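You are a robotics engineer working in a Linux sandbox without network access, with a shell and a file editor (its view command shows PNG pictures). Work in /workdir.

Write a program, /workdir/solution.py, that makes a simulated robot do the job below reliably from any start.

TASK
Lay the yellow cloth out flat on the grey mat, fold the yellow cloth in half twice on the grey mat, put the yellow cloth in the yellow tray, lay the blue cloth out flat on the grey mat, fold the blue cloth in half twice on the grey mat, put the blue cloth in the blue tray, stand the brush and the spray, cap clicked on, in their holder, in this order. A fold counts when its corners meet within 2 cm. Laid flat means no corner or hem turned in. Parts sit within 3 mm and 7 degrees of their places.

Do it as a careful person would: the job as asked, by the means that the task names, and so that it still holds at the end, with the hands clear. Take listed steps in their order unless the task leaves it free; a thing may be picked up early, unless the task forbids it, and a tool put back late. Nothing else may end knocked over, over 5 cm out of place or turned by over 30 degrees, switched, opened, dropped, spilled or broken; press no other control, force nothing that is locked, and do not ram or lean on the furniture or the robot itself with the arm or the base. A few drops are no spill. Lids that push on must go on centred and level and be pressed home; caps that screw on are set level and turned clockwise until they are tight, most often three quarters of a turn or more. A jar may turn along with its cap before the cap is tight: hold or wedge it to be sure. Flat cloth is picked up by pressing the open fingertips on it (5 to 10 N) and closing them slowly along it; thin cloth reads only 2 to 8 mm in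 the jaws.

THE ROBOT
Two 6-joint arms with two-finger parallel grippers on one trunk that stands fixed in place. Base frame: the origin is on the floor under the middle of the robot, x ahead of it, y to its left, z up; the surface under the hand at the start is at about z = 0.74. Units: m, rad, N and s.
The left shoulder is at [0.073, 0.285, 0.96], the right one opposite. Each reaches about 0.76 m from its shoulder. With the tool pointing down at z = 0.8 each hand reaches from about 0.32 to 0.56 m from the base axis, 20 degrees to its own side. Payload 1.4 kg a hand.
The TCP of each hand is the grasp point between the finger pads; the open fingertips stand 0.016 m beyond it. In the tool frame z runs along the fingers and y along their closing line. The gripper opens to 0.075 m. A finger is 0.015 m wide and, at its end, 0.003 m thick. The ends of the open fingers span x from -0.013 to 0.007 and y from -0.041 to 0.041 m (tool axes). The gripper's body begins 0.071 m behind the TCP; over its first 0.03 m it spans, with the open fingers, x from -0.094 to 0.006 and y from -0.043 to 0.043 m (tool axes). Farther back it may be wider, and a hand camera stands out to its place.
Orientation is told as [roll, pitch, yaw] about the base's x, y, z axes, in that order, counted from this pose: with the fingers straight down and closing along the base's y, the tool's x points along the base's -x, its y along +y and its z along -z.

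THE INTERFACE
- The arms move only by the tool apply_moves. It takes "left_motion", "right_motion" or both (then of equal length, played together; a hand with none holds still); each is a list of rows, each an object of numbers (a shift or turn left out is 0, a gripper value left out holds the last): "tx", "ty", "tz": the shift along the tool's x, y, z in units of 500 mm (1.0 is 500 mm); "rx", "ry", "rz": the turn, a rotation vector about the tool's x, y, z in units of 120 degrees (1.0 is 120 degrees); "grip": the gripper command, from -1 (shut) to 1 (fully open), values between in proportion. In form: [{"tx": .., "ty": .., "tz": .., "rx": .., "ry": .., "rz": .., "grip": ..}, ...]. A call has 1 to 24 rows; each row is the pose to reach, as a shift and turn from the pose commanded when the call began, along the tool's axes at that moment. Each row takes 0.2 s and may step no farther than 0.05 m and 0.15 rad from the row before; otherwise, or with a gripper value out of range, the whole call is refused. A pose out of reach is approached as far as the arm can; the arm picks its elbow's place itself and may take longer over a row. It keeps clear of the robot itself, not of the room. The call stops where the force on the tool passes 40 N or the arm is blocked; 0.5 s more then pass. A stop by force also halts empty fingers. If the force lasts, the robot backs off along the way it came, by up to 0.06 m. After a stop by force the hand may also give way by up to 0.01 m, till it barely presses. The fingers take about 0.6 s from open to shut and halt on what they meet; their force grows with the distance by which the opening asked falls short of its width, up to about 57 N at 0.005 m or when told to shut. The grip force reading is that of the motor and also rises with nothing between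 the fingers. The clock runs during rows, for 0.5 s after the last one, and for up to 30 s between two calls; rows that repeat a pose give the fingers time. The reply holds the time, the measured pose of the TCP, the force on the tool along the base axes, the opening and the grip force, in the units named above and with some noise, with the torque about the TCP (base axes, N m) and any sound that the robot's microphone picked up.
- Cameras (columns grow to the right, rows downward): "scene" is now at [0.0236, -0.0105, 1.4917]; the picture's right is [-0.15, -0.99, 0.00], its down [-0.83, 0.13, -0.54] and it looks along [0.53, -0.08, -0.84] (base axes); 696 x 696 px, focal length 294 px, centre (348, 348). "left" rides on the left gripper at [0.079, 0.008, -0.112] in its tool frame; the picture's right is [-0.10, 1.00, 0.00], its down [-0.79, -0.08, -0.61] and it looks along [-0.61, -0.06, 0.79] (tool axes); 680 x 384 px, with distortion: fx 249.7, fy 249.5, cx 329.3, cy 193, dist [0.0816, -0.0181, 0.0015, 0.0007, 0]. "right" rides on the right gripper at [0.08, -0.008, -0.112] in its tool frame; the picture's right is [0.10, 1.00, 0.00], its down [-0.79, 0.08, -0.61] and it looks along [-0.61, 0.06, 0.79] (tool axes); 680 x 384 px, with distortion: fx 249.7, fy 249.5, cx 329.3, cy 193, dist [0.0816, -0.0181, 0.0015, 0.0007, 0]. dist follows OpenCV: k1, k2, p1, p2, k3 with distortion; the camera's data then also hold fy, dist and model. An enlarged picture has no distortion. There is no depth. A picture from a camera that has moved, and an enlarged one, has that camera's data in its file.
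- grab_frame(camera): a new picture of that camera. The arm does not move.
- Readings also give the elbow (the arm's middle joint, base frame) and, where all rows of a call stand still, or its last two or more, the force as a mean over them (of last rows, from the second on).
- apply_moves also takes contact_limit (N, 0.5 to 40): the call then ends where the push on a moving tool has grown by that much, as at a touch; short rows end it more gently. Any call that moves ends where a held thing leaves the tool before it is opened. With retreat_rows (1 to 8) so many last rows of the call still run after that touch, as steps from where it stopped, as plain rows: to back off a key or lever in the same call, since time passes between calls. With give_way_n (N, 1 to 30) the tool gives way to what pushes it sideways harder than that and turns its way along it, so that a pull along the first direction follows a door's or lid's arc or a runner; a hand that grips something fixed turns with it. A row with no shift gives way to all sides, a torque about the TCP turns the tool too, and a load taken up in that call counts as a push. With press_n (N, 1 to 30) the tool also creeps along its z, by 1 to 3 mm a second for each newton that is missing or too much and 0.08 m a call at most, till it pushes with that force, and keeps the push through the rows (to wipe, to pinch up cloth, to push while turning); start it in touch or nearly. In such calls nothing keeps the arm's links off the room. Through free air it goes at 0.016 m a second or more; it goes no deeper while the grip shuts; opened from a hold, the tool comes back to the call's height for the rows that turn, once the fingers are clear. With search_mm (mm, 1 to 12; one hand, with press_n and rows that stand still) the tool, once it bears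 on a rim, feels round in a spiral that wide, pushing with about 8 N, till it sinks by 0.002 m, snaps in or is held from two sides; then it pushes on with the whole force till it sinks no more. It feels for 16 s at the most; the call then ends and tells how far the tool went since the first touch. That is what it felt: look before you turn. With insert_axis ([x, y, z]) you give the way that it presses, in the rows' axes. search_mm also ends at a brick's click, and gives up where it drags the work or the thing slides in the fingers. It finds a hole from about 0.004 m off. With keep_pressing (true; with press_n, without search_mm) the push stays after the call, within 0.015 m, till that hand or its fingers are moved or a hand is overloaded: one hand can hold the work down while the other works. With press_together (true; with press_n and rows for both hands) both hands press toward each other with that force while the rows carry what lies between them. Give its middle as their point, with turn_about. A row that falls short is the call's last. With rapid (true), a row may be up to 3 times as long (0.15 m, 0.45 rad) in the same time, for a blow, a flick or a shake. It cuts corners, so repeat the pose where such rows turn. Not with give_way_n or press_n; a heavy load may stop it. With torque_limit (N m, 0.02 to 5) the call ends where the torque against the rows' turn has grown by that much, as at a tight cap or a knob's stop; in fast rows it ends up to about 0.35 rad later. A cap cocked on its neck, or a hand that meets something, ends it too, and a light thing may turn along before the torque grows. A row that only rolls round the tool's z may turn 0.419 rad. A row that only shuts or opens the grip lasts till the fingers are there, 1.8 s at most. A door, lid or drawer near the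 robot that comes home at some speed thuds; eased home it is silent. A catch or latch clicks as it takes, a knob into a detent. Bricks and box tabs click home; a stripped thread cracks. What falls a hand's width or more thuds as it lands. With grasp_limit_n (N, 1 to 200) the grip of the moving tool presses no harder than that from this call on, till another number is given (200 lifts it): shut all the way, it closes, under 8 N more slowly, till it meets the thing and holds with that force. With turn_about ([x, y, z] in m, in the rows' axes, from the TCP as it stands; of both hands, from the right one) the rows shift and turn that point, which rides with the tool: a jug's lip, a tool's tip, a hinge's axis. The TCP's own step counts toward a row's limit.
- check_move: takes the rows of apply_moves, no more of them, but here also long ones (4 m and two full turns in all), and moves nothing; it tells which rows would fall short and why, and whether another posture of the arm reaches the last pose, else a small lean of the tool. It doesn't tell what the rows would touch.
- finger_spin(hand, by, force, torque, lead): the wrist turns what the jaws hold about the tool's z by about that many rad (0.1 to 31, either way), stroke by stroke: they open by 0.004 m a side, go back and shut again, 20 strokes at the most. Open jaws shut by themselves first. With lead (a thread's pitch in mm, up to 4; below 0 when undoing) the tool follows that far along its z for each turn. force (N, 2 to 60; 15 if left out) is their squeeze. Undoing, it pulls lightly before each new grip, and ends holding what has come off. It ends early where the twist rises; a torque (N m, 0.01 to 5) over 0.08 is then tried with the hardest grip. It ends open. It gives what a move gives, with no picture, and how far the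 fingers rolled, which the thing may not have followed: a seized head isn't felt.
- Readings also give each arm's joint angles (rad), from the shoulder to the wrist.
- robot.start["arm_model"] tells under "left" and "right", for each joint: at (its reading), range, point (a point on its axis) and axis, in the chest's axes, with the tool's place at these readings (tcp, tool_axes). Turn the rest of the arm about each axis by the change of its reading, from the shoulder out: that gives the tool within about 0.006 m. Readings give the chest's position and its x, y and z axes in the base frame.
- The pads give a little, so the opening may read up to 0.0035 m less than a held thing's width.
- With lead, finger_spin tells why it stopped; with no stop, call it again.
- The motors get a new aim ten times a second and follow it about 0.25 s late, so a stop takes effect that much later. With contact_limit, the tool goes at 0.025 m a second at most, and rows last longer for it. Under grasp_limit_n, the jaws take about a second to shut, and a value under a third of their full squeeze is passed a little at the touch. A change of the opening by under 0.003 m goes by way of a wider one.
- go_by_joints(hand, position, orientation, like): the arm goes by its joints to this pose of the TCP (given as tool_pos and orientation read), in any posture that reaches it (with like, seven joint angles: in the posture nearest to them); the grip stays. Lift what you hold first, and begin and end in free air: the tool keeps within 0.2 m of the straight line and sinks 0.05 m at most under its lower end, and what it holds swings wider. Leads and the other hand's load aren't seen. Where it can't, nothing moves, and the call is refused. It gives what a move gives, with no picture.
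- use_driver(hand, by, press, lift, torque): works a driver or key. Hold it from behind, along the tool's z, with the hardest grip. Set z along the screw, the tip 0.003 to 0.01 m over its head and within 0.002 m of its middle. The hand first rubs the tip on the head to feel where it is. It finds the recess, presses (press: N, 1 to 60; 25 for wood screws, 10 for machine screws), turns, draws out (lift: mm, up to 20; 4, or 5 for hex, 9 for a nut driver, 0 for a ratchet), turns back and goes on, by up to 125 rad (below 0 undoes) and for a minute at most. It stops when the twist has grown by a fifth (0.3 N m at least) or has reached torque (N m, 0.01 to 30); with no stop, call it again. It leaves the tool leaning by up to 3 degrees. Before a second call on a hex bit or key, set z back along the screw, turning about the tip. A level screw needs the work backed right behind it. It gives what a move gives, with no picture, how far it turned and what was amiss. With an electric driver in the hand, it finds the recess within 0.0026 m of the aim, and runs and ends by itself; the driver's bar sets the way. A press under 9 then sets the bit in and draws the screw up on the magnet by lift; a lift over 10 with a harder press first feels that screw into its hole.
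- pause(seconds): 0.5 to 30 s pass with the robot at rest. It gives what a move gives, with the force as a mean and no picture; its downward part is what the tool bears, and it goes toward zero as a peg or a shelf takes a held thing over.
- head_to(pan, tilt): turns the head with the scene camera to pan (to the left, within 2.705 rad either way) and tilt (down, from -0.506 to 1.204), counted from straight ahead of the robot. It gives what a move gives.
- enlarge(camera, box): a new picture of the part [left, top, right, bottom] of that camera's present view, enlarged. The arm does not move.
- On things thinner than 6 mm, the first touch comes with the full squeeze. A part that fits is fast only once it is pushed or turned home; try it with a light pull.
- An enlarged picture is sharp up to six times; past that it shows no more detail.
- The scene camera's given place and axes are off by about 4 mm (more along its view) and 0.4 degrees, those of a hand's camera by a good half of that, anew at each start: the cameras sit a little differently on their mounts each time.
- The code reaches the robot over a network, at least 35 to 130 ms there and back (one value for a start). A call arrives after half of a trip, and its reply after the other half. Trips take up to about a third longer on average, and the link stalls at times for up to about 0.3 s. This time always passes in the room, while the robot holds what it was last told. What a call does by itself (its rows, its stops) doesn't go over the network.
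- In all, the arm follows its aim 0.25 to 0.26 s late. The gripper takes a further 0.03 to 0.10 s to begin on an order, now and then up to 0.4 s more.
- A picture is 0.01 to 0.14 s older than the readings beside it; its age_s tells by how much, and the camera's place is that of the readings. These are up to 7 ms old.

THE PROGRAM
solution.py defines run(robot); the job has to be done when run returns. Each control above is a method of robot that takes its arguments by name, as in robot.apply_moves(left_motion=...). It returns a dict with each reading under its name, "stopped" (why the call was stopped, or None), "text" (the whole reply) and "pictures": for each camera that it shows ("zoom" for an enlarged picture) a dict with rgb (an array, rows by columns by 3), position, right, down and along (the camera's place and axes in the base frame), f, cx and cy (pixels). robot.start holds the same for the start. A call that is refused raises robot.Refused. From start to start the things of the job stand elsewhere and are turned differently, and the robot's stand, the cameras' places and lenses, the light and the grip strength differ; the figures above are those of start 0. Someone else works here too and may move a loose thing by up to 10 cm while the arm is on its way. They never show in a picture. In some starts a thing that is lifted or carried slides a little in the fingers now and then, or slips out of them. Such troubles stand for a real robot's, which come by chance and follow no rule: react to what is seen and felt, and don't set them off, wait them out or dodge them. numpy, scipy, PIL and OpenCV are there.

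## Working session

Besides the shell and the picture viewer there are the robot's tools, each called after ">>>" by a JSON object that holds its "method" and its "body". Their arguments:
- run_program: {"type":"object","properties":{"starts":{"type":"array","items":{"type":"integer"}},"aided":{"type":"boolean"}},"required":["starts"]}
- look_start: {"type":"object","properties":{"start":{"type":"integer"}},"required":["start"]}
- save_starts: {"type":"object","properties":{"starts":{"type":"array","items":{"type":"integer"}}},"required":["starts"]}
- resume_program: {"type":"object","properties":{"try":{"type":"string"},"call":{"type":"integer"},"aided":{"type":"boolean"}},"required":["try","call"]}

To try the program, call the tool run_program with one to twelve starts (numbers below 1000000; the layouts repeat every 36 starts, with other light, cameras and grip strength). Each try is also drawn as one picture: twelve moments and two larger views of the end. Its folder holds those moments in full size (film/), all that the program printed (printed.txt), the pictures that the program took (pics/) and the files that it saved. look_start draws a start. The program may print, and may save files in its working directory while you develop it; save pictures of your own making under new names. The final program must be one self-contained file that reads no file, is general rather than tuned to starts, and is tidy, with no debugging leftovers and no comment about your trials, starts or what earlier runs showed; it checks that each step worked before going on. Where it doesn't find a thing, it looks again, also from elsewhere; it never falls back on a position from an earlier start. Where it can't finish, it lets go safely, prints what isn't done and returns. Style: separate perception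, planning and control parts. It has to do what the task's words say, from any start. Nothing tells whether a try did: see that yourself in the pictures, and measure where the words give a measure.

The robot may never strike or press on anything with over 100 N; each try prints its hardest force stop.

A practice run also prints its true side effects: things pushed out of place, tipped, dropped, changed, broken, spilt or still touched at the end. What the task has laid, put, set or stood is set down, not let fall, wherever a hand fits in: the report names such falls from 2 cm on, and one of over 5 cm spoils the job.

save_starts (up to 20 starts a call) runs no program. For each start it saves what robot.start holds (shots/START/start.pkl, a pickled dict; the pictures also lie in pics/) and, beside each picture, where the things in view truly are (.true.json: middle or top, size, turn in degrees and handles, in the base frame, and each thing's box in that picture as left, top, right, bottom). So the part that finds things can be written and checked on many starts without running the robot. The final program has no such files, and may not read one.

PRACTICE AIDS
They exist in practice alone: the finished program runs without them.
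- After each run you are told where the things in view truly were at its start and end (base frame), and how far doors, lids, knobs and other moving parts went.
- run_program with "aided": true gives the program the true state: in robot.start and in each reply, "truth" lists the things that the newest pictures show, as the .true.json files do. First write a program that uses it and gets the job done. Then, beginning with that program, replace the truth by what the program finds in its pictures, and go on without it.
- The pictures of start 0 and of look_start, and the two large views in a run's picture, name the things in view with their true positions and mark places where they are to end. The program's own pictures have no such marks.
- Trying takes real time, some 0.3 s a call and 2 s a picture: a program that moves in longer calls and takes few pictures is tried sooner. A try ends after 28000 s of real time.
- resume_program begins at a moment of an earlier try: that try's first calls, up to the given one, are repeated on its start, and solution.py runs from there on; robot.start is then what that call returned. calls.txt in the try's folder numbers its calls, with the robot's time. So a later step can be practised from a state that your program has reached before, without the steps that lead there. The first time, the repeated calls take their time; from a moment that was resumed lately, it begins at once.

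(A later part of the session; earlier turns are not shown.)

```bash
cd /workdir; cat src/40_plan.py src/45_clothplan.py
```

```text
# ----------------------------------------------------------------------------
# Planning: the room, and hand poses in it
# ----------------------------------------------------------------------------

JOINT_MARGINS = (0.12, 0.04)  # the usual one, and the least
ARM_GAP, ROOM_GAP = 0.02, 0.012
AIR_GAP = 0.032  # between hands that carry the cloth
MOST_LEAN, MOST_ROLL = 0.7, 0.62
PINCH_OPENING, NARROW_OPENING = 0.05, 0.042


class Room:
    """Both arms and what they must keep clear of."""

    PLATE = np.array([0.203, 0.447, 0.008])  # the plate under the arms: front edge, half width, half thickness
    PLATE_HEIGHT, ARM_FOOT = 0.88, 0.07
    LEFT_LIMIT = 0.475  # of the work space, from the mat's middle

    def __init__(self, arms, mat):
        self.arms, self.mat = arms, mat
        self.things, self.trays = {}, {}
        self.joint_margin = JOINT_MARGINS[0]

    def plan(self, planner, *arguments):
        """What a planner finds in this room, if need be with the joints close to their ends."""
        for self.joint_margin in JOINT_MARGINS:
            plan = planner(self, *arguments)
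            if plan:
                break
        self.joint_margin = JOINT_MARGINS[0]
        return plan

    def gap(self, hand, pose, opening=PINCH_OPENING, ignore=()):
        """The least room between this arm and anything but the other arm."""
        arm = self.arms[hand]
        balls = arm.balls(pose, opening)
        x, y, z, radius = balls.T
        beyond = np.maximum(np.c_[x, abs(y), abs(z - self.PLATE_HEIGHT)] - self.PLATE, 0)
        foot = np.hypot(np.hypot(x - arm.base[0], y - arm.base[1]), np.maximum(z - 1.0, 0)) - self.ARM_FOOT
        gaps = [(np.linalg.norm(beyond, axis=1) - radius).min(), (foot - radius).min(),
                (self.mat.middle[1] + self.LEFT_LIMIT - y - radius).min(),
                (z - radius - TABLE)[len(FINGER_BALLS):].min()]
        low = balls[z - radius < TABLE + 0.12]
        return min(gaps + [clearance(low, thing) for name, thing in self.things.items() if name not in ignore and len(low)])

    def allows(self, hand, *poses, least=ROOM_GAP, **options):
        return all(self.arms[hand].margin(pose) > self.joint_margin and self.gap(hand, pose, **options) > least
                   for pose in poses)

    def arm_balls(self, hand, pose, opening=PINCH_OPENING):
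        """The arm where it truly is, and where the robot takes it to be."""
        arm = self.arms[hand]
        both = np.array([arm.balls(pose, opening), arm.balls(arm.reading_for(pose), opening)])
        both[:, len(FINGER_BALLS) + len(HAND_BALLS):, 3] += 0.007
        return both

    def apart(self, poses, least=ARM_GAP):
        return len(poses) < 2 or min(map(clearance, *(self.arm_balls(hand, poses[hand]) for hand in HANDS))) > least

    def swing_is_free(self, starts, ends):
        """Whether the arms can turn their joints evenly from these poses to those."""
        joints = {hand: np.linspace(self.arms[hand].joints(starts[hand]), self.arms[hand].joints(ends[hand]), 14)
                  for hand in ends}
        for k in range(12, 0, -1):
            poses = {hand: self.arms[hand].chain(joints[hand][k])[0] for hand in ends}
            if not self.apart(poses, 0.01) or any(self.gap(hand, pose) < 0.006 for hand, pose in poses.items()):
                return False
        return True

    def way_in(self, poses):
        """Poses to pass between the parking places and these, or None."""
        parked = {hand: parking_pose(hand) for hand in poses}
        if self.swing_is_free(parked, poses):
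            return []
        for rise, aside, ahead in itertools.product((0.07, 0.14, 0.2), (0.0, 0.05), (0.0, 0.05)):
            via = {hand: self.raised(hand, pose, [ahead, SIDE[hand] * aside, rise]) for hand, pose in poses.items()}
            if all(via.values()) and self.swing_is_free(via, poses) and self.swing_is_free(parked, via):
                return [via]
        return None

    def raised(self, hand, pose, shift, **options):
        """The fingertips shifted so, with the hand tilted outward as far as the arm needs; or None."""
        outward = unit(pose.p[:2] - self.arms[hand].base[:2])
        poses = (tip_pose(pose.tip + shift, tilted(tilt * outward) @ pose.R) for tilt in np.arange(0, 0.9, 0.05))
        return next((pose for pose in poses if self.allows(hand, pose, **options)), None)


def rim_balls(tray):
    return np.array([[*at(place, TRAY_RIM - 0.002), -0.003] for place in resampled(tray.place(SQUARE * TRAY_HALF), 0.012)])


def column_balls(place, radius, height):
    return np.array([[*at(place, z), radius] for z in np.arange(height - radius / 2, 0, -radius)])


def parking_pose(hand):
    return Pose(np.array([0.33, 0.29 if hand == "left" else -0.34, 1.14]), tool_axes(0.0, 0.75))


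def tilted(tilt):
    """The turn that makes downward fingers point toward tilt, by the angle that is its length."""
    return rot(np.r_[-left_of(tilt), 0.0])


@dataclass
class Pinch:
    """Where and how a hand sets its open fingertips on the table."""
    place: np.ndarray
    yaw: float
    lean: float
    opening: float = PINCH_OPENING
    anchor: float = 0.0  # 1 or -1: the finger on that side of the tool's y stays put as the jaws close
    roll: float = 0.0  # lifts the finger on the tool's +y side

    def pose(self, height=0.0, width=None):
        """The hand's pose, so high above the table, when the jaws have closed to this width."""
        width = self.opening if width is None else width
        place = self.place + (self.opening - width) / 2 * self.drift
        axes = rot(np.r_[self.roll * along(self.yaw), 0.0]) @ tool_axes(self.yaw, self.lean)
        return tip_pose(at(place, height + 0.005 * abs(np.sin(self.lean)) + width / 2 * abs(np.sin(self.roll))), axes)

    @property
    def drift(self):
        """The way that the hand goes as the jaws close."""
        return self.anchor * left_of(along(self.yaw))


@dataclass
class Hold:
    """Where a hand holds cloth in the air; tilt is the level direction of its fingers, times the angle."""
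    point: np.ndarray
    yaw: float
    tilt: np.ndarray

    def pose(self):
        return tip_pose(self.point, tilted(self.tilt) @ tool_axes(self.yaw))


def azimuth(room, hand, place):
    return heading(place[:2] - room.arms[hand].base[:2])


def own_turn(room, hand, place, yaw):
    """The same direction, counted within half a turn of the arm's own."""
    return azimuth(room, hand, place) + wrap(yaw - azimuth(room, hand, place))


def reachable_hold(room, hand, point, yaw, tilt=(0.0, 0.0)):
    """The hold nearest to the wished one that the arm can take, or None."""
    bearing = azimuth(room, hand, point)
    yaw = float(np.clip(yaw, bearing - 1.8, bearing + 1.8))
    for more in sorted(np.arange(-0.6, 1.3, 0.1), key=abs):
        hold = Hold(point, yaw, np.asarray(tilt) + more * along(bearing))
        if room.allows(hand, hold.pose()):
            return hold
    return None


def pair_of_holds(room, points, yaws, tilts):
    """Holds for both hands near the wished tilts, but leaning apart as far as it takes; or None."""
    line = unit(points["left"][:2] - points["right"][:2])
    spreads = [spread * line for spread in np.arange(0.0, 0.9, 0.15)] + [np.array([0.0, spread]) for spread in (0.2, 0.4, 0.6)]
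    for spread, outward in sorted(itertools.product(spreads, (0.0, 0.3, 0.6)), key=lambda pair: norm(np.r_[pair])):
        holds = {}
        for hand in HANDS:
            tilt = tilts[hand] - SIDE[hand] * spread + outward * along(azimuth(room, hand, points[hand]))
            tilt = (tilt @ line) * line + np.clip(tilt @ left_of(line), -MOST_ROLL, MOST_ROLL) * left_of(line)
            holds[hand] = reachable_hold(room, hand, points[hand], yaws[hand], tilt)
        if all(holds.values()) and room.apart({hand: hold.pose() for hand, hold in holds.items()}, AIR_GAP):
            return holds
        if not all(holds.values()) and not spread.any():
            break
    return None


def leaning_pinches(room, hand, places, yaw, **options):
    """For each lean at which the hand can set its fingertips down at all these places, those pinches; best first."""
    leans = sorted(np.arange(-0.4, MOST_LEAN + 0.01, 0.1), key=lambda lean: abs(lean - 0.12))
    rows = ([Pinch(place, own_turn(room, hand, places[0], yaw), lean, **options) for place in places] for lean in leans)
    return [row for row in rows if room.allows(hand, *(pinch.pose() for pinch in row), row[-1].pose(0.04))]


def pinch_place(cloth, target, yaw, opening=PINCH_OPENING, inset=0.002):
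    """The place nearest to the target at which both fingertips stand on the cloth, or None."""
    places = Grid(target, 0.05, 0.002).points()[..., :2].reshape(-1, 2)
    feet = turned(SQUARE * [0.005, opening / 2 + 0.002], yaw)
    places = places[cloth.grid.look_up(cloth.depth, places[:, None] + feet).min(1) >= inset]
    return places[np.linalg.norm(places - target, axis=1).argmin()] if len(places) else None


def pinch_options(room, hand, cloth, target, yaws, yaw_cost, opening=PINCH_OPENING):
    """The pinches near a point of the cloth that the hand can take, each with its cost, the cheapest first."""
    options = []
    for yaw in yaws:
        place = pinch_place(cloth, target, yaw, opening)
        for pinch, in [] if place is None else leaning_pinches(room, hand, [place], yaw, opening=opening):
            options.append((yaw_cost(pinch.yaw) + 2 * (pinch.lean - 0.1) ** 2 + 20 * norm(place - target), pinch))
    return sorted(options, key=lambda option: option[0])


def pair_of_pinches(room, options, most=40):
    """The cheapest pair among both hands' options that the arms can get to, and its cost; or None."""
    balls = {hand: [room.arm_balls(hand, pinch.pose(), pinch.opening) for _, pinch in options[hand][:most]] for hand in HANDS}
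    pairs = sorted(itertools.product(*(range(len(balls[hand])) for hand in HANDS)),
                   key=lambda pair: options["left"][pair[0]][0] + options["right"][pair[1]][0])
    apart = ((left, right) for left, right in pairs
             if all(clearance(*both) > ARM_GAP for both in zip(balls["left"][left], balls["right"][right])))
    for left, right in itertools.islice(apart, 6):
        chosen = {"left": options["left"][left], "right": options["right"][right]}
        if room.way_in({hand: pinch.pose(0.04) for hand, (_, pinch) in chosen.items()}) is not None:
            return sum(cost for cost, _ in chosen.values()), {hand: pinch for hand, (_, pinch) in chosen.items()}
    return None


# ----------------------------------------------------------------------------
# Planning: spreading, folding and stowing a cloth
# ----------------------------------------------------------------------------

HEM_INSET = 0.009  # of the outer fingertip from both hems at a corner
DEEP_INSET = 0.024  # the same where a lower layer is to be left lying
TAUT = 0.012  # how much farther apart than the hem is long the soft arms are told to go
DRAG_HEIGHT, LIFT_HEIGHT, UNHOOK_HEIGHT, STOW_HEIGHT = 0.055, 0.27, 0.14, 0.05
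UNHOOK_LENGTH = 0.16
WIPE_HEIGHT = 0.0045  # of the wiping finger at the end of its stroke
STOW_ROLL = 0.03  # lowers the finger that slides along the mat
STOW_BEND = 0.27  # of the way into the tray from its diagonal, by which the trailing cloth lags
FOLD_INSET = 0.014  # of a fold's pinch from the edge
SECOND_INSETS = (0.015, 0.022)  # the same at the spine and at the hems of the once-folded cloth
FOLD_ANGLES = np.radians([60, 70, 80, 120, 110, 100, 50, 90])  # at which the first fold is laid down, the best first
RAMPS = (1.0, 0.55)  # shares of the full run-up for a shallow touchdown


@dataclass
class Carry:
    """A pinch by one or both hands, and the way they then go."""
    pinches: dict
    way: list  # poses per hand, step by step
    onward: np.ndarray  # the direction in which the cloth is laid down


@dataclass
class Hang(Carry):
    """A carry with the cloth taut between the hands; its way down is planned once the gap between them is known."""
    yaws: dict
    end: np.ndarray  # where the middle between the hands ends
    length: float  # of the cloth below the hands
    gap: float  # between the hands
    ramp: float  # how much of the run-up for a shallow touchdown there is room for
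    flipped: bool = False  # whether the cloth is laid on its other face

    def stations(self, gap):
        """The way down: the tail meets the table at a shallow angle, so that it is drawn out and not tucked under."""
        steps = [(self.length + 0.03 + 0.06 * self.ramp, self.length + 0.035),
                 (self.length + 0.02 + 0.055 * self.ramp, self.length + 0.006),
                 (self.length + 0.005 * self.ramp, self.length - 0.022), (0.075, 0.06)]
        return [(self.end - self.onward * short, height, gap, 0.0) for short, height in steps]


@dataclass
class Slide:
    """Shut fingertips that press on the cloth and shift it."""
    pinches: dict
    shifts: dict


def pair_way(room, stations, yaws, leans):
    """Both hands' poses along stations of (middle, height, gap, turn), or None."""
    way = []
    for middle, height, gap, turn in stations:
        points = {hand: at(middle + SIDE[hand] * gap / 2 * along(np.pi / 2 + turn), height) for hand in HANDS}
        holds = pair_of_holds(room, points, {hand: yaws[hand] + turn for hand in HANDS},
                              {hand: leans[hand] * along(yaws[hand] + turn) for hand in HANDS})
        if holds is None:
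            return None
        way.append({hand: hold.pose() for hand, hold in holds.items()})
    halfway = ({hand: a[hand].towards(b[hand], 0.5) for hand in HANDS} for a, b in zip(way, way[1:]))
    return way if all(map(room.apart, halfway)) else None


def rising(start, end, count=3):
    """Stations from one to the other that gain their height and their gap early."""
    return [tuple(a + (min(1.0, 1.5 * share) if k in (1, 2) else share) * (b - a) for k, (a, b) in enumerate(zip(start, end)))
            for share in np.linspace(0, 1, count + 1)]


def station_of(pinches, height):
    left, right = (pinches[hand].place for hand in HANDS)
    return (left + right) / 2, height, norm(left - right), wrap(heading(left - right) - np.pi / 2)


def flat_places(mat):
    """Where a flat cloth is best laid: on the mat, or else near it."""
    y = np.clip(0.0, mat.middle[1] - 0.012, mat.middle[1] + 0.012)
    return [np.array([mat.middle[0] + x, y]) for x in (-0.005, -0.02, 0.012, -0.035, 0.03, 0.055, -0.06, 0.08)]


def hem_pinches(room, cloth, hem, way, inset):
    """Pinches at the hem's ends, for laying it away from the robot (way 1) or toward it (-1), and their cost; or None."""
    ends, ways = (dict(zip(HANDS, pair[::-int(way)])) for pair in (hem.ends, hem.ways))
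    if abs(wrap(heading(ends["left"] - ends["right"]) - np.pi / 2)) > 1.75:
        return None
    options = {}
    for hand in HANDS:
        best, inward = heading(ways[hand]), way * SIDE[hand] * -left_of(ways[hand])
        target = ends[hand] + inset * ways[hand] + (inset + PINCH_OPENING / 2) * inward
< truncated lines 306-378 >
..."Draw the cloth by a corner to this place, at first so high; or None."""
    onward, best = unit(end - corner.place), heading(corner.inward) + np.pi / 2
    turn = wrap(heading(onward) - heading(-corner.inward))
    options = pinch_options(room, hand, cloth, corner.place,
                            [best + more + half for more in (-0.6, -0.3, 0, 0.3, 0.6) for half in (0, np.pi)],
                            lambda yaw: 2 * wrap(yaw - best, np.pi) ** 2, NARROW_OPENING)
    for _, pinch in options[:8]:
        route = [(pinch.place, DRAG_HEIGHT, 0.0), (end - 0.02 * onward, DRAG_HEIGHT, turn), (end, 0.012, turn)]
        if height > DRAG_HEIGHT:
            route[1:1] = [(end - onward * (height - 0.04), height, turn), (end - onward * (height - 0.08), height - 0.06, turn)]
        holds = [reachable_hold(room, hand, at(place, z), pinch.yaw + more) for place, z, more in route]
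        if all(holds) and all(room.way_in({hand: pose}) is not None for pose in (pinch.pose(0.04), holds[-1].pose())):
            return Carry({hand: pinch}, [{hand: pose} for pose in (pinch.pose(0.03), *(hold.pose() for hold in holds))], onward)
    return None


def plan_unhook(room, cloth, tray):
    """Lift the cloth straight up beside a tray that it lies on, and set it down nearer to the mat; or None."""
    hand, rim = "left" if tray.middle[1] > room.mat.middle[1] else "right", contact(cloth, tray)
    away = unit(turned(np.sign(tray.offset(rim)) * (abs(tray.offset(rim)) > 0.9 * abs(tray.offset(rim)).max()), tray.yaw))
    onward, bearing = unit(0.5 * away + unit(room.mat.place([-0.06, 0.0]) - rim)), azimuth(room, hand, rim)
    options = pinch_options(room, hand, cloth, rim + 0.025 * away, bearing + np.arange(-1.6, 1.7, 0.4), lambda yaw: 0.2 * abs(yaw - bearing))
    for _, pinch in options[:8]:
        end = pinch.place + UNHOOK_LENGTH * onward
        route = [(pinch.place, UNHOOK_HEIGHT), (end - 0.02 * onward, UNHOOK_HEIGHT), (end, 0.02)]
        holds = [reachable_hold(room, hand, at(place, z), pinch.yaw) for place, z in route]
        if all(holds) and all(room.way_in({hand: pose}) is not None for pose in (pinch.pose(0.04), holds[-1].pose())):
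            return Carry({hand: pinch}, [{hand: hold.pose()} for hold in holds], onward)
    return None


def sweeps(cloth, end, things):
    """Whether the cloth would be drawn over one of these places on its way."""
    hull = cv2.convexHull(np.vstack([cloth.outline[::5], end]).astype(np.float32))
    return any(cv2.pointPolygonTest(hull, (float(x), float(y)), True) > -0.008 for x, y in things)


def plan_opening_drag(room, cloth, things, height, shunned):
    """The drag onto the mat that is likeliest to open the cloth, rather not by a corner at the shunned places; or None."""
    options = []
    for corner in cloth.corners:
        merit = 0.5 * corner.quality + 0.2 * (2.2 - corner.angle) - sum(norm(corner.place - place) < 0.04 for place in shunned)
        for offset in itertools.product(np.arange(-0.12, 0.13, 0.04), repeat=2):
            end = room.mat.place(offset)
            way = unit(end - corner.place)
            if norm(end - corner.place) > 0.08 and corner.angle < 2.3:
                fitness = 1.5 * abs(way[1]) if height > DRAG_HEIGHT else unit(corner.place - cloth.middle) @ way
                cost = 6 * norm(end - 0.17 * way - room.mat.middle) - fitness - merit
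                options.append((cost + sweeps(cloth, end, things), corner, end))
    tried = []
    for _, corner, end in sorted(options, key=lambda option: option[0]):
        for hand in sorted(HANDS, key=lambda hand: -SIDE[hand] * (corner.place[1] + end[1] / 2)):
            base = room.arms[hand].base[:2]
            if max(norm(end - base), norm(corner.place - base) - 0.04) < 0.6 and tried.count((corner.index, hand)) < 4:
                tried.append((corner.index, hand))
                plan = plan_drag(room, hand, cloth, corner, end, height)
                if plan:
                    return plan
    return None


def plan_slide(room, spots, shifts):
    """Both hands' fingertips on these two spots, to go on by these shifts; or None."""
    plans = []
    for order in ((0, 1), (1, 0)):
        if spots[order[0]][1] < spots[order[1]][1] - 0.06:
            continue
        options = {hand: [] for hand in HANDS}
        for (hand, k), turn in itertools.product(zip(HANDS, order), (0, -0.5, 0.5, -1.0, 1.0)):
            yaw = azimuth(room, hand, spots[k]) + turn
            place = spots[k] + 0.004 * along(yaw)
            options[hand] += [(2 * (pinch.lean - 0.15) ** 2 + 0.2 * abs(turn), pinch) for pinch, _ in
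                              leaning_pinches(room, hand, [place, place + shifts[k]], yaw, opening=0.0) if pinch.lean > 0.05]
        pair = pair_of_pinches(room, {hand: sorted(found, key=lambda option: option[0]) for hand, found in options.items()})
        moves = {hand: shifts[k] for hand, k in zip(HANDS, order)}
        if pair and room.apart({hand: pinch.pose().moved(np.r_[moves[hand], 0.0]) for hand, pinch in pair[1].items()}):
            plans.append((pair[0], Slide(pair[1], moves)))
    return min(plans, key=lambda plan: plan[0])[1] if plans else None


def spot_within(cloth, start, way):
    """The first place from start along this way that has room for a fingertip on the cloth."""
    places = start + np.outer(np.arange(-0.01, 0.09, 0.001), way)
    return places[(cloth.grid.look_up(cloth.depth, places) > 0.008).argmax()]


def plan_stretch(room, cloth, quad):
    """Pin one end of the shortest side and pull at the other, nearer to the pleat, to draw that out; or None."""
    k = int(quad.lengths.argmin())
    a, b, beyond_b, beyond_a = np.roll(quad.corners, -k, 0)
    if cloth.pleat_share(a, b) > 0.5:
        a, b, beyond_a, beyond_b = b, a, beyond_b, beyond_a
    for pulled, pinned in ((0.05, 0.05), (0.05, 0.25), (0.25, 0.25), (0.25, 0.5), (0.5, 0.5), (0.05, 0.6), (0.25, 0.9)):
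        start, opposite, pin = a + pulled * (beyond_a - a), b + pulled * (beyond_b - b), b + pinned * (beyond_b - b)
        way, missing = unit(start - opposite), CLOTH_SIDE - norm(start - opposite)
        for back in (0.0, 0.06) if missing > 0.003 else ():
            spots = [spot_within(cloth, start, -way), spot_within(cloth, pin + (0.012 + back) * way, way)]
            plan = plan_slide(room, spots, [(missing + 0.006) * way, np.zeros(2)])
            if plan:
                return plan
    return None


def plan_corner_pull(room, cloth, quad, k):
    """Pin the cloth and pull a rumpled corner out along the diagonal; or None."""
    start, way = quad.corners[k], quad.inward(k)
    pull = -(min(quad.corner_gaps[k], 0.03) + 0.006) * way
    plans = (plan_slide(room, [spot_within(cloth, start, way), start + far * turned(way, angle)], [pull, np.zeros(2)])
             for far, angle in ((0.25, 0.0), (0.18, 0.0), (0.2, 0.45), (0.2, -0.45)))
    return next(filter(None, plans), None)


def plan_corner_wipe(room, cloth, quad, k):
    """A pinch to open along the diagonal, one finger pinning the cloth and the other wiping a turned-up tip out; or None."""
    inset = max(PINCH_OPENING, 2 * quad.corner_gaps[k] + 0.02)
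    options, opening = [], min(inset, 0.07)
    for hand, half, turn in itertools.product(HANDS, (1, -1), (0.0, 0.35, -0.35)):
        way = turned(quad.inward(k), turn)
        pinned = quad.corners[k] + inset * way
        rows = leaning_pinches(room, hand, [pinned, pinned - opening / 2 * way], heading(way) - half * np.pi / 2,
                               opening=opening, anchor=half, roll=-half * WIPE_HEIGHT / opening)
        options += [(abs(wrap(pinch.yaw - azimuth(room, hand, pinned))) + 2 * abs(pinch.lean - 0.1) + 4 * abs(turn), hand, pinch)
                    for _, pinch in rows]
    plans = ({hand: pinch} for _, hand, pinch in sorted(options, key=lambda option: option[0])[:6]
             if room.way_in({hand: pinch.pose(0.04, 0.0)}) is not None)
    return next(plans, None)


def skew_of(quad, mat):
    return wrap(heading(quad.midpoints[0] - quad.midpoints[2]) - mat.yaw, np.pi / 2)


def plan_shift(room, cloth, quad):
    """Draw the spread cloth toward the mat's middle, and square with it, by the two corners that lead; or None."""
    way = flat_places(room.mat)[0] - quad.middle
    k = quad.facing(way)
    ends = [(quad.corners[j], quad.inward(j)) for j in (k, (k + 1) % 4)]
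    for share, inset in itertools.product((1.0, 0.5), (0.0, 0.2)):
        shift, turn = share * unit(way) * min(norm(way), 0.09), -share * np.clip(skew_of(quad, room.mat), -0.3, 0.3)
        spots = [spot_within(cloth, corner + inset * (other - corner), inward) for (corner, inward), (other, _) in zip(ends, ends[::-1])]
        plan = plan_slide(room, spots, [quad.middle + shift + turned(spot - quad.middle, turn) - spot for spot in spots])
        if plan:
            return plan
    return None


def fold_pinches(room, ends, insets):
    """Pinches that close across the line between these ends, so far from each; or None."""
    line = unit(ends[1] - ends[0])
    places = sorted([ends[0] + insets[0] * line, ends[1] - insets[1] * line], key=lambda place: -place[1])
    options = {hand: sorted(((2 * (pinch.lean - 0.15) ** 2, pinch) for pinch, in
                             leaning_pinches(room, hand, [place], heading(other - place), opening=NARROW_OPENING)),
                            key=lambda option: option[0])
               for hand, place, other in zip(HANDS, places, places[::-1])}
    pair = pair_of_pinches(room, options)
    return pair and pair[1]


def plan_fold(room, pinches, target, onward, ramp):
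    """Lift a cloth double by pinches on its middle line and lay it down with its middle at target; or None."""
    start, pleat = station_of(pinches, 0.03), pinches["left"].opening / 2
    gap, turn = start[2] + 0.003, start[3] + wrap(heading(onward) - start[3], np.pi)
    length = CLOTH_SIDE / 2 - pleat
    end = target + onward * (length - CLOTH_SIDE / 4)
    steps = [(length + 0.11 * ramp, length + 0.02), (length + 0.015 + 0.05 * ramp, length + 0.003), (length + 0.02, length - 0.015),
             (length / 2 + 0.03, length / 2), (0.055, 0.03), (0.016, 0.026), (0.0, 0.009),
             (-0.004, 0.013), (-pleat - 0.008, 0.014)]  # the open jaws topple the pleat, clear of the upper layer
    stations = [(end - onward * short, height, gap, turn) for short, height in steps]
    yaws, leans = ({hand: value(pinch) for hand, pinch in pinches.items()}
                   for value in (lambda pinch: pinch.yaw - start[3], lambda pinch: pinch.lean))
    way = (pair_way(room, stations[:1], yaws, leans) and pair_way(room, stations[-1:], yaws, leans)
           and pair_way(room, rising((start[0], length + 0.025, gap, start[3]), stations[0], 2) + stations[1:], yaws, leans))
    return way and Carry(pinches, [{hand: pinch.pose(0.03) for hand, pinch in pinches.items()}] + way, onward)


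def fold_places(mat, onward, length):
    """Places on the mat for the middle of a folded cloth, so long, whose fold leads onward; the best in reach first."""
    free = MAT_HALF - 0.012 - CLOTH_SIDE * abs(onward) / 4 - length * abs(onward[::-1]) / 2
    places = [mat.place(free * share) for share in itertools.product((-1, -0.5, 0, 0.5, 1), repeat=2)]
    return sorted(places, key=lambda place: norm(place - [0.42, 0.0]))


def plan_first_fold(room, cloth, quad, side):
    """Fold the flat cloth and lay it turned so that both hands can take it for the second fold; or None."""
    far_left, near_left, near_right, far_right = np.roll(quad.corners, -quad.facing(np.array([0.0, 1.0])), 0)
    pinches = fold_pinches(room, [cloth.halfway(near_left, far_left), cloth.halfway(near_right, far_right)], [FOLD_INSET] * 2)
    for way, ramp, angle in itertools.product((side, -side), RAMPS, FOLD_ANGLES) if pinches else ():
        onward, places = along(way * angle), []
        for place in fold_places(room.mat, onward, CLOTH_SIDE):
            places += [place] * all(norm(place - other) > 0.017 for other in places)
        for target in places[:5]:
            plan = plan_fold(room, pinches, target, onward, ramp)
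            second = target + np.outer([1, -1], onward) * CLOTH_SIDE / 4
            if plan and all(fold_pinches(room, second + [shift, 0], SECOND_INSETS) for shift in (0.008, -0.008)):
                return plan
    return None


def plan_second_fold(room, spine, hem, tray):
    """Fold the once-folded cloth across, and lay it so that it can be drawn to the tray by its closed corner; or None."""
    pinches = fold_pinches(room, [spine, hem], SECOND_INSETS)
    side, closed = np.sign(tray.middle[1] - room.mat.middle[1]), np.sign(spine[1] - hem[1]) * np.pi / 4
    for ramp, angle in itertools.product(RAMPS, side * np.radians([45, 60, 25, 10, -10]) - closed) if pinches else ():
        outward = along(angle + closed)
        places = fold_places(room.mat, along(angle), CLOTH_SIDE / 2)
        for target in sorted(places, key=lambda place: norm(place - room.mat.place([-0.04, 0.05 * side]))):
            plan = plan_fold(room, pinches, target, along(angle), ramp)
            if plan and plan_stow(room, target + (CLOTH_SIDE / 8 ** 0.5 + 0.008) * outward, -outward, tray):
                return plan
    return None


def plan_stow(room, corner, inward, tray):
    """Gather the folded cloth's closed corner from outside, and draw it over the rim and along the tray's diagonal; or None."""
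    hand = "left" if tray.middle[1] > room.mat.middle[1] else "right"
    diagonal = max((unit(turned(c, tray.yaw)) for c in SQUARE), key=lambda way: way @ unit(tray.middle - corner - 0.1 * inward))
    onward = turned(diagonal, STOW_BEND * np.sign(wrap(heading(diagonal) - heading(tray.middle - corner))))
    held, turn = PINCH_OPENING - 0.008, wrap(heading(onward) - heading(-inward))
    end = tray.middle + diagonal * (CLOTH_SIDE / 8 ** 0.5 - held + 0.008)
    yaws = heading(inward) + np.array([1, -1]) * np.pi / 2
    for yaw in sorted(yaws, key=lambda yaw: abs(wrap(yaw - azimuth(room, hand, corner)))):
        anchor = np.sign(left_of(along(yaw)) @ inward)
        place = corner + (held - PINCH_OPENING / 2) * inward + 0.002 * along(yaw)
        for pinch, in leaning_pinches(room, hand, [place], yaw, anchor=anchor, roll=anchor * STOW_ROLL)[:3]:
            start = pinch.pose(0.03, 0.0).tip[:2]
            route = [(start - 0.015 * inward, STOW_HEIGHT, 0.0), (end - 0.17 * onward, STOW_HEIGHT, turn),
                     (end - 0.08 * onward, STOW_HEIGHT, turn), (end - 0.015 * onward, 0.034, turn), (end, TRAY_FLOOR + 0.008, turn)]
            if (start - route[1][0]) @ onward > 0:
                del route[1]
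            holds = [reachable_hold(room, hand, at(place, z), pinch.yaw + more) for place, z, more in route]
            if all(holds) and room.way_in({hand: pinch.pose(0.04)}) is not None:
                return Carry({hand: pinch}, [{hand: hold.pose()} for hold in holds], onward)
    return None
```

```bash
cd /workdir; sed -n 85,170p src/45_clothplan.py; cat src/70_clothhands.py
```

```text
    ends, ways = (dict(zip(HANDS, pair[::-int(way)])) for pair in (hem.ends, hem.ways))
    if abs(wrap(heading(ends["left"] - ends["right"]) - np.pi / 2)) > 1.75:
        return None
    options = {}
    for hand in HANDS:
        best, inward = heading(ways[hand]), way * SIDE[hand] * -left_of(ways[hand])
        target = ends[hand] + inset * ways[hand] + (inset + PINCH_OPENING / 2) * inward
        options[hand] = pinch_options(room, hand, cloth, target, best + np.add.outer([0, np.pi], [-0.5, -0.25, 0, 0.25, 0.5]).ravel(),
                                      lambda yaw: 8 * wrap(yaw - best, np.pi) ** 2 + 1.7 * (np.cos(yaw - best) < 0))
    pair = pair_of_pinches(room, options)
    return pair and (*pair, {hand: wrap(pair[1][hand].yaw - heading(ways[hand]) - SIDE[hand] * np.pi / 2) for hand in HANDS})


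def spreading(room, hand, inner, yaw, onward):
    """Ways to open the jaws on the table while the inner finger stays at this place."""
    anchor = -np.sign(left_of(along(yaw)) @ onward)
    end = inner - anchor * PINCH_OPENING / 2 * left_of(along(yaw))
    rows = leaning_pinches(room, hand, [inner - 0.035 * onward, end], yaw, anchor=anchor)
    return [row[-1] for row in rows if abs(row[-1].yaw - yaw) < 1e-6]


def plain_way_down(room, hang, gap):
    """The way down, with this gap, to where the jaws just open; or None."""
    return pair_way(room, hang.stations(gap) + [(hang.end, 0.012, gap, 0.0)], hang.yaws, dict.fromkeys(HANDS, 0.1))


def plan_laying(room, hang, gap):
    """The way down with this gap between the hands, and the pinches (if any) that are undone at its end; or None."""
    if hang.flipped:
        way = plain_way_down(room, hang, gap)
        return way and (way, {})
    spreads = [spreading(room, hand, hang.end + [0, SIDE[hand] * gap / 2], hang.yaws[hand], hang.onward) for hand in HANDS]
    spread = next((dict(zip(HANDS, pair)) for pair in itertools.product(*spreads)
                   if room.apart({hand: pinch.pose(0, 0) for hand, pinch in zip(HANDS, pair)})), None)
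    way = spread and pair_way(room, hang.stations(gap), hang.yaws, {hand: spread[hand].lean for hand in HANDS})
    return way and (way, spread)


def plan_hang(room, cloth, hem, flipped=False):
    """Lift the cloth by the ends of this hem and lay it down on the mat. Returns the cost and the plan, or None."""
    plans, inset = [], HEM_INSET if cloth.area > 0.6 * CLOTH_SIDE ** 2 else DEEP_INSET
    length, gap = CLOTH_SIDE - inset - PINCH_OPENING, min(CLOTH_SIDE, hem.length + 0.04) - 2 * inset
    for way in (1.0, -1.0):
        pair = hem_pinches(room, cloth, hem, -way if flipped else way, inset)
        for ramp, (rank, target) in itertools.product(RAMPS, enumerate(flat_places(room.mat))) if pair else ():
            cost, pinches, yaws = pair
            onward, start = np.array([way, 0.0]), station_of(pinches, 0.04)
            hang = Hang(pinches, [], onward, yaws, target + onward * (length - CLOTH_SIDE / 2), length, gap, ramp, flipped)
            laying = plan_laying(room, hang, gap)
            hang.way = laying and pair_way(room, rising(start, hang.stations(gap + TAUT)[0]), yaws,
                                           {hand: laying[1][hand].lean if laying[1] else 0.1 for hand in HANDS})
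            if hang.way:
                plans.append((cost + 0.1 * rank + 2 * (1 - ramp) + 0.3 * abs(start[3]), hang))
                break
    return min(plans, key=lambda plan: plan[0], default=None)


def plan_span(room, cloth, tips):
    """Lift a tangled cloth by two far tips, draw it taut between them and lay it down; or None."""
    places = sorted((cloth.within(tip, 0.036) for tip in tips), key=lambda place: -place[1])
    options = {}
    for hand, place, other in zip(HANDS, places, places[::-1]):
        turns = (0.0, 0.4, -0.4, 0.8, -0.8, 1.2, -1.2, np.pi)
        options[hand] = sorted(((abs(turn) + 2 * (pinch.lean - 0.1) ** 2, pinch) for turn in turns
                                for pinch, in leaning_pinches(room, hand, [place], heading(other - place) + turn)),
                               key=lambda option: option[0])
    pair = pair_of_pinches(room, options)
    for target, way in itertools.product(flat_places(room.mat), (1.0, -1.0)) if pair else ():
        start, onward = station_of(pair[1], 0.04), np.array([way, 0.0])
        yaws = {hand: pinch.yaw - start[3] for hand, pinch in pair[1].items()}
        hang = Hang(pair[1], [], onward, yaws, target + 0.06 * onward, 0.175, start[2], 0.5)
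        hang.way = plain_way_down(room, hang, hang.gap) and pair_way(room, rising(start, hang.stations(hang.gap)[0]), yaws,
                                                               dict.fromkeys(HANDS, 0.1))
        if hang.way:
            return hang
    return None


def plan_drag(room, hand, cloth, corner, end, height):
    """Draw the cloth by a corner to this place, at first so high; or None."""
    onward, best = unit(end - corner.place), heading(corner.inward) + np.pi / 2
    turn = wrap(heading(onward) - heading(-corner.inward))
    options = pinch_options(room, hand, cloth, corner.place,
                            [best + more + half for more in (-0.6, -0.3, 0, 0.3, 0.6) for half in (0, np.pi)],
                            lambda yaw: 2 * wrap(yaw - best, np.pi) ** 2, NARROW_OPENING)
    for _, pinch in options[:8]:


# ----------------------------------------------------------------------------
# Control: pinching, carrying and smoothing cloth
# ----------------------------------------------------------------------------

class ClothHands(Hands):
    """Carries out the plans for a cloth. Each ends with the hands parked, and tells whether the cloth was handled."""

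    EMPTY = 0.0005  # the most that jaws read which have shut on nothing
    SMOOTHING, PINCHING = 4.0, 7.0  # how hard the fingertips press
    SHUT, OPEN = np.linspace(1, 0, 10)[1:], np.linspace(0, 1, 9)[1:]
    SWEEP, TOP = 0.014, 0.02
    RIDGE = 0.03  # how high one hand lifts a folded cloth for the other to pinch it whole
    SQUEEZE = 50.0

    def __init__(self, motion, cameras, room, colour, undisturbed):
        super().__init__(motion, cameras, room)
        self.colour, self.undisturbed = colour, undisturbed

    def reach(self, pinches, share=1.0):
        """Whether the hands have got above these pinches, so far open, with the cloth still lying as it was seen."""
        return self.approach({hand: pinch.pose(0.04, share * pinch.opening) for hand, pinch in pinches.items()},
                             {hand: share * pinch.opening for hand, pinch in pinches.items()}) and self.undisturbed()

    def land(self, poses, force):
        above = {hand: pose.moved(0.008 * UP) for hand, pose in poses.items()}
        self.motion.move(by_hand([above]), speed=0.15)
        self.motion.settle(above, reach=0.002, turn=0.008, tries=2)
        leads = self.motion.press(poses, force)
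        DBG(' landed', force, STATE(self.motion, poses), 'miss', [((self.motion.pose(h).tip - p.tip)[:2] * 1e3).round(1).tolist() for h, p in poses.items()])
        return leads

    def pressed_pose(self, hand, pose, lead):
        return self.motion.arms[hand].reading_for(pose).led(lead)

    def stroke(self, pinches, leads, floor, shares):
        """Take the pressed jaws through these shares of their opening. The hand trembles, so that the rows keep their pace."""
        step, rows = shares[1] - shares[0], {hand: [] for hand in pinches}
        for (hand, pinch), (k, share) in itertools.product(pinches.items(), enumerate(shares)):
            pose = self.pressed_pose(hand, pinch.pose(floor, pinch.opening * np.clip(share + step / 2, 0, 1)), leads[hand])
            shift = 0.001 * (k % 2) * along(pinch.yaw) - np.sign(step) * min(0.007, 0.0035 * (k + 1)) * pinch.drift
            rows[hand].append((pose.moved(np.r_[shift, 0.0]), pinch.opening * share))
        self.motion.play(rows, persist=True, grasp_limit_n=FREE_GRIP)

    def squeeze(self, hands):
        """Tighten jaws that have halted on a loose pleat."""
        loose = [hand for hand in hands if self.motion.squeeze(hand) < 0.7 * self.SQUEEZE and self.motion.width(hand) > self.EMPTY]
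        if loose:
            self.motion.grip(dict.fromkeys(loose, 0.0), grasp_limit_n=self.SQUEEZE)
            DBG(' squeezed', STATE(self.motion, hands))

    def pinch(self, pinches, floor=0.001, force=PINCHING):
        """Whether each hand has got hold of the cloth. One that has not smooths it out again, and tries harder."""
        missed, leads = pinches, {}
        for more in (0.0, 4.0, 8.0):
            leads.update(self.land({hand: pinch.pose(floor) for hand, pinch in missed.items()}, force + more))
            SNAP(self, missed, 'landed')
            self.stroke(missed, leads, floor, self.SHUT)
            DBG(' closed', STATE(self.motion, missed))
            self.squeeze(missed)
            SNAP(self, missed, 'closed')
            missed = {hand: pinch for hand, pinch in missed.items() if self.motion.width(hand) < self.EMPTY}
            if not missed:
                return True
            self.stroke(missed if more < 8.0 else pinches, leads, floor, self.OPEN)
        return False

    def carry(self, way, speed):
        self.motion.move(by_hand(way), speed=speed, persist=True)
        DBG(' carried', STATE(self.motion, way[0]))

    def gap(self):
        return norm(self.motion.pose("left").tip - self.motion.pose("right").tip)

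    def let_go(self, poses, opening):
        self.motion.settle(poses, reach=0.004, turn=0.05, tries=1)
        SNAP(self, poses, 'down')
        self.motion.grip(dict.fromkeys(poses, opening))

    def spread(self, pinches, onward):
        """Set the held hem down, sweeping back so that it points outward, and open the jaws along the table."""
        motion, ahead, back = self.motion, np.r_[onward, 0.0], self.SWEEP + 0.009
        down = {hand: pinch.pose(0.001, 0.0).moved(-back * ahead) for hand, pinch in pinches.items()}
        top = {hand: pose.moved(self.TOP * UP + self.SWEEP * ahead) for hand, pose in down.items()}
        self.carry([{hand: pose.moved(0.006 * UP) for hand, pose in top.items()}], 0.12)
        motion.settle(top, reach=0.003, turn=0.015, tries=2)
        SNAP(self, pinches, 'top')
        low = {hand: pose.moved(0.004 * UP) for hand, pose in down.items()}
        motion.move({hand: [pose.moved(-0.006 * ahead)] for hand, pose in low.items()}, speed=0.05, persist=True,
                    leads={hand: Pose(motion.lead(hand).p * UP, motion.lead(hand).R) for hand in pinches})
        motion.settle(low, reach=0.005, turn=0.012, tries=1)
        leads = {hand: Pose(lead.p + ahead * (0.005 - lead.p @ ahead), lead.R)
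                 for hand, lead in motion.press(down, self.SMOOTHING).items()}
        DBG(' pressed', STATE(motion, pinches))
        SNAP(self, pinches, 'pressed')
        motion.play({hand: [(self.pressed_pose(hand, pinch.pose(0.001, pinch.opening * np.clip((k - 1) / 8, 0, 1)), leads[hand])
                             .moved(-back * ahead * max(0.0, 1 - (k + 1) / 4)), pinch.opening * np.clip((k - 2) / 8, 0, 1))
                            for k in range(11)] for hand, pinch in pinches.items()}, persist=True)
        DBG(' spread', STATE(motion, pinches), [round(1e3 * (p.pose(0.001).tip - motion.pose(h).tip) @ ahead) for h, p in pinches.items()])
        SNAP(self, pinches, 'spread')

    def hang(self, plan):
        held = self.reach(plan.pinches) and self.pinch(plan.pinches)
        if held:
            self.carry(plan.way, 0.18)
            gap = min(plan.gap + 0.004, self.gap() - 0.002)
            DBG(' gap', round(gap, 3), round(plan.gap, 3))
            AIR(self)
            way, pinches = plan_laying(self.room, plan, gap) or plan_laying(self.room, plan, plan.gap)
            self.carry(way, 0.16)
            if pinches:
                self.spread(pinches, plan.onward)
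            else:
                self.let_go(way[-1], 0.025)
        self.park(plan.pinches, 0.05)
        return held

    def span(self, plan):
        held = self.reach(plan.pinches) and self.pinch(plan.pinches)
        if held:
            self.carry(plan.way, 0.18)
            for gap in np.arange(plan.gap + 0.025, 0.34, 0.025):
                way = plain_way_down(self.room, plan, gap)
                if way:
                    self.carry(way[:1], 0.15)
                if not way or self.gap() < gap - 0.012:
                    break
            DBG(' gap', round(self.gap(), 3), round(plan.gap, 3))
            AIR(self)
            way = next(filter(None, (plain_way_down(self.room, plan, gap) for gap in np.linspace(self.gap(), plan.gap, 3))))
            self.carry(way, 0.16)
            self.let_go(way[-1], 0.025)
        self.park(plan.pinches, 0.05)
        return held

    def wipe(self, pinches):
        """Set the shut fingertips on the cloth and open them along it."""
        reached = self.reach(pinches, 0.0)
        if reached:
            leads = self.land({hand: pinch.pose(0.001, 0.0) for hand, pinch in pinches.items()}, self.SMOOTHING)
            SNAP(self, pinches, 'unwiped')
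            self.stroke(pinches, leads, 0.001, self.OPEN)
            DBG(' wiped', STATE(self.motion, pinches), [p.place.round(3) for p in pinches.values()])
            SNAP(self, pinches, 'wiped')
        self.park(pinches, 0.05)
        return reached

    def drag(self, plan, speed=0.15, floor=0.001):
        held = self.reach(plan.pinches) and self.pinch(plan.pinches, floor)
        if held:
            self.carry(plan.way, speed)
            self.let_go(plan.way[-1], 0.025)
        self.park(plan.pinches, 0.05)
        return held

    def pinch_doubled(self, pinches, hem_hand):
        """Whether the hands hold a once-folded cloth. Lifting its spine first raises both layers for the hand at the hems."""
        (hand, spine), = ((hand, pinch) for hand, pinch in pinches.items() if hand != hem_hand)
        if not self.pinch({hand: spine}):
            return False
        self.carry([{hand: spine.pose(self.RIDGE).moved(np.r_[0.006 * along(spine.yaw), 0.0])}], 0.1)
        if self.pinch({hem_hand: pinches[hem_hand]}, force=self.PINCHING + 3.0):
            return True
        self.carry([{hand: spine.pose(0.008)}], 0.1)
        self.stroke({hand: spine}, self.land({hand: spine.pose(0.001)}, self.SMOOTHING), 0.001, self.OPEN)
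        return False

    def fold(self, plan, hem_hand=None):
        held = self.reach(plan.pinches) and (self.pinch_doubled(plan.pinches, hem_hand) if hem_hand else self.pinch(plan.pinches))
        if held:
            *down, clear, beyond = plan.way
            if hem_hand: self.carry([{h: p.pose(0.045) for h, p in plan.pinches.items()}], 0.11); ARCH(self, hem_hand); down = down[1:]  #DEV
            self.carry(down, 0.11)
            self.let_go(down[-1], 0.018)
            self.carry([clear], 0.06)
            self.motion.settle(clear, reach=0.003, turn=0.05, tries=1)
            self.carry([beyond], 0.06)
            SNAP(self, plan.pinches, 'free')
        self.park(plan.pinches, 0.05)
        return held

    def push(self, poses, shifts):
        """Press the fingertips on the cloth at these poses, take them on by these shifts, and lift them."""
        motion, rows, count = self.motion, {}, 4 + int(max(map(norm, shifts.values())) / 0.008)
        self.land(poses, self.SMOOTHING)
        SNAP(self, poses, 'unpushed')
        for hand, pose in poses.items():
            arm, shift, start = motion.arms[hand], np.r_[shifts[hand], 0.0], motion.command[hand]
            end = arm.overcoming(arm.reading_for(pose), arm.reading_for(pose.moved(shift)))
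            end = end.led(arm.give(pose, self.SMOOTHING * (0.8 * unit(shift) - 1.5 * UP))) if shift.any() else start
            rows[hand] = [(start.towards(end, min(1.0, (k + 1) / count)), motion.opening[hand]) for k in range(count + 1)]
        motion.play(rows, persist=True)
        DBG(' slid', STATE(motion, poses), [((motion.pose(h).tip - p.tip)[:2] * 1e3).round().tolist() for h, p in poses.items()], [(d * 1e3).round().tolist() for d in shifts.values()])
        SNAP(self, poses, 'pushed')
        motion.move({hand: [motion.pose(hand).moved(0.012 * UP)] for hand in poses}, speed=0.1, persist=True)

    def slide(self, plan):
        reached = self.reach(plan.pinches)
        if reached:
            self.push({hand: pinch.pose(0.001) for hand, pinch in plan.pinches.items()}, plan.shifts)
        self.park(plan.pinches, 0.04)
        return reached
```

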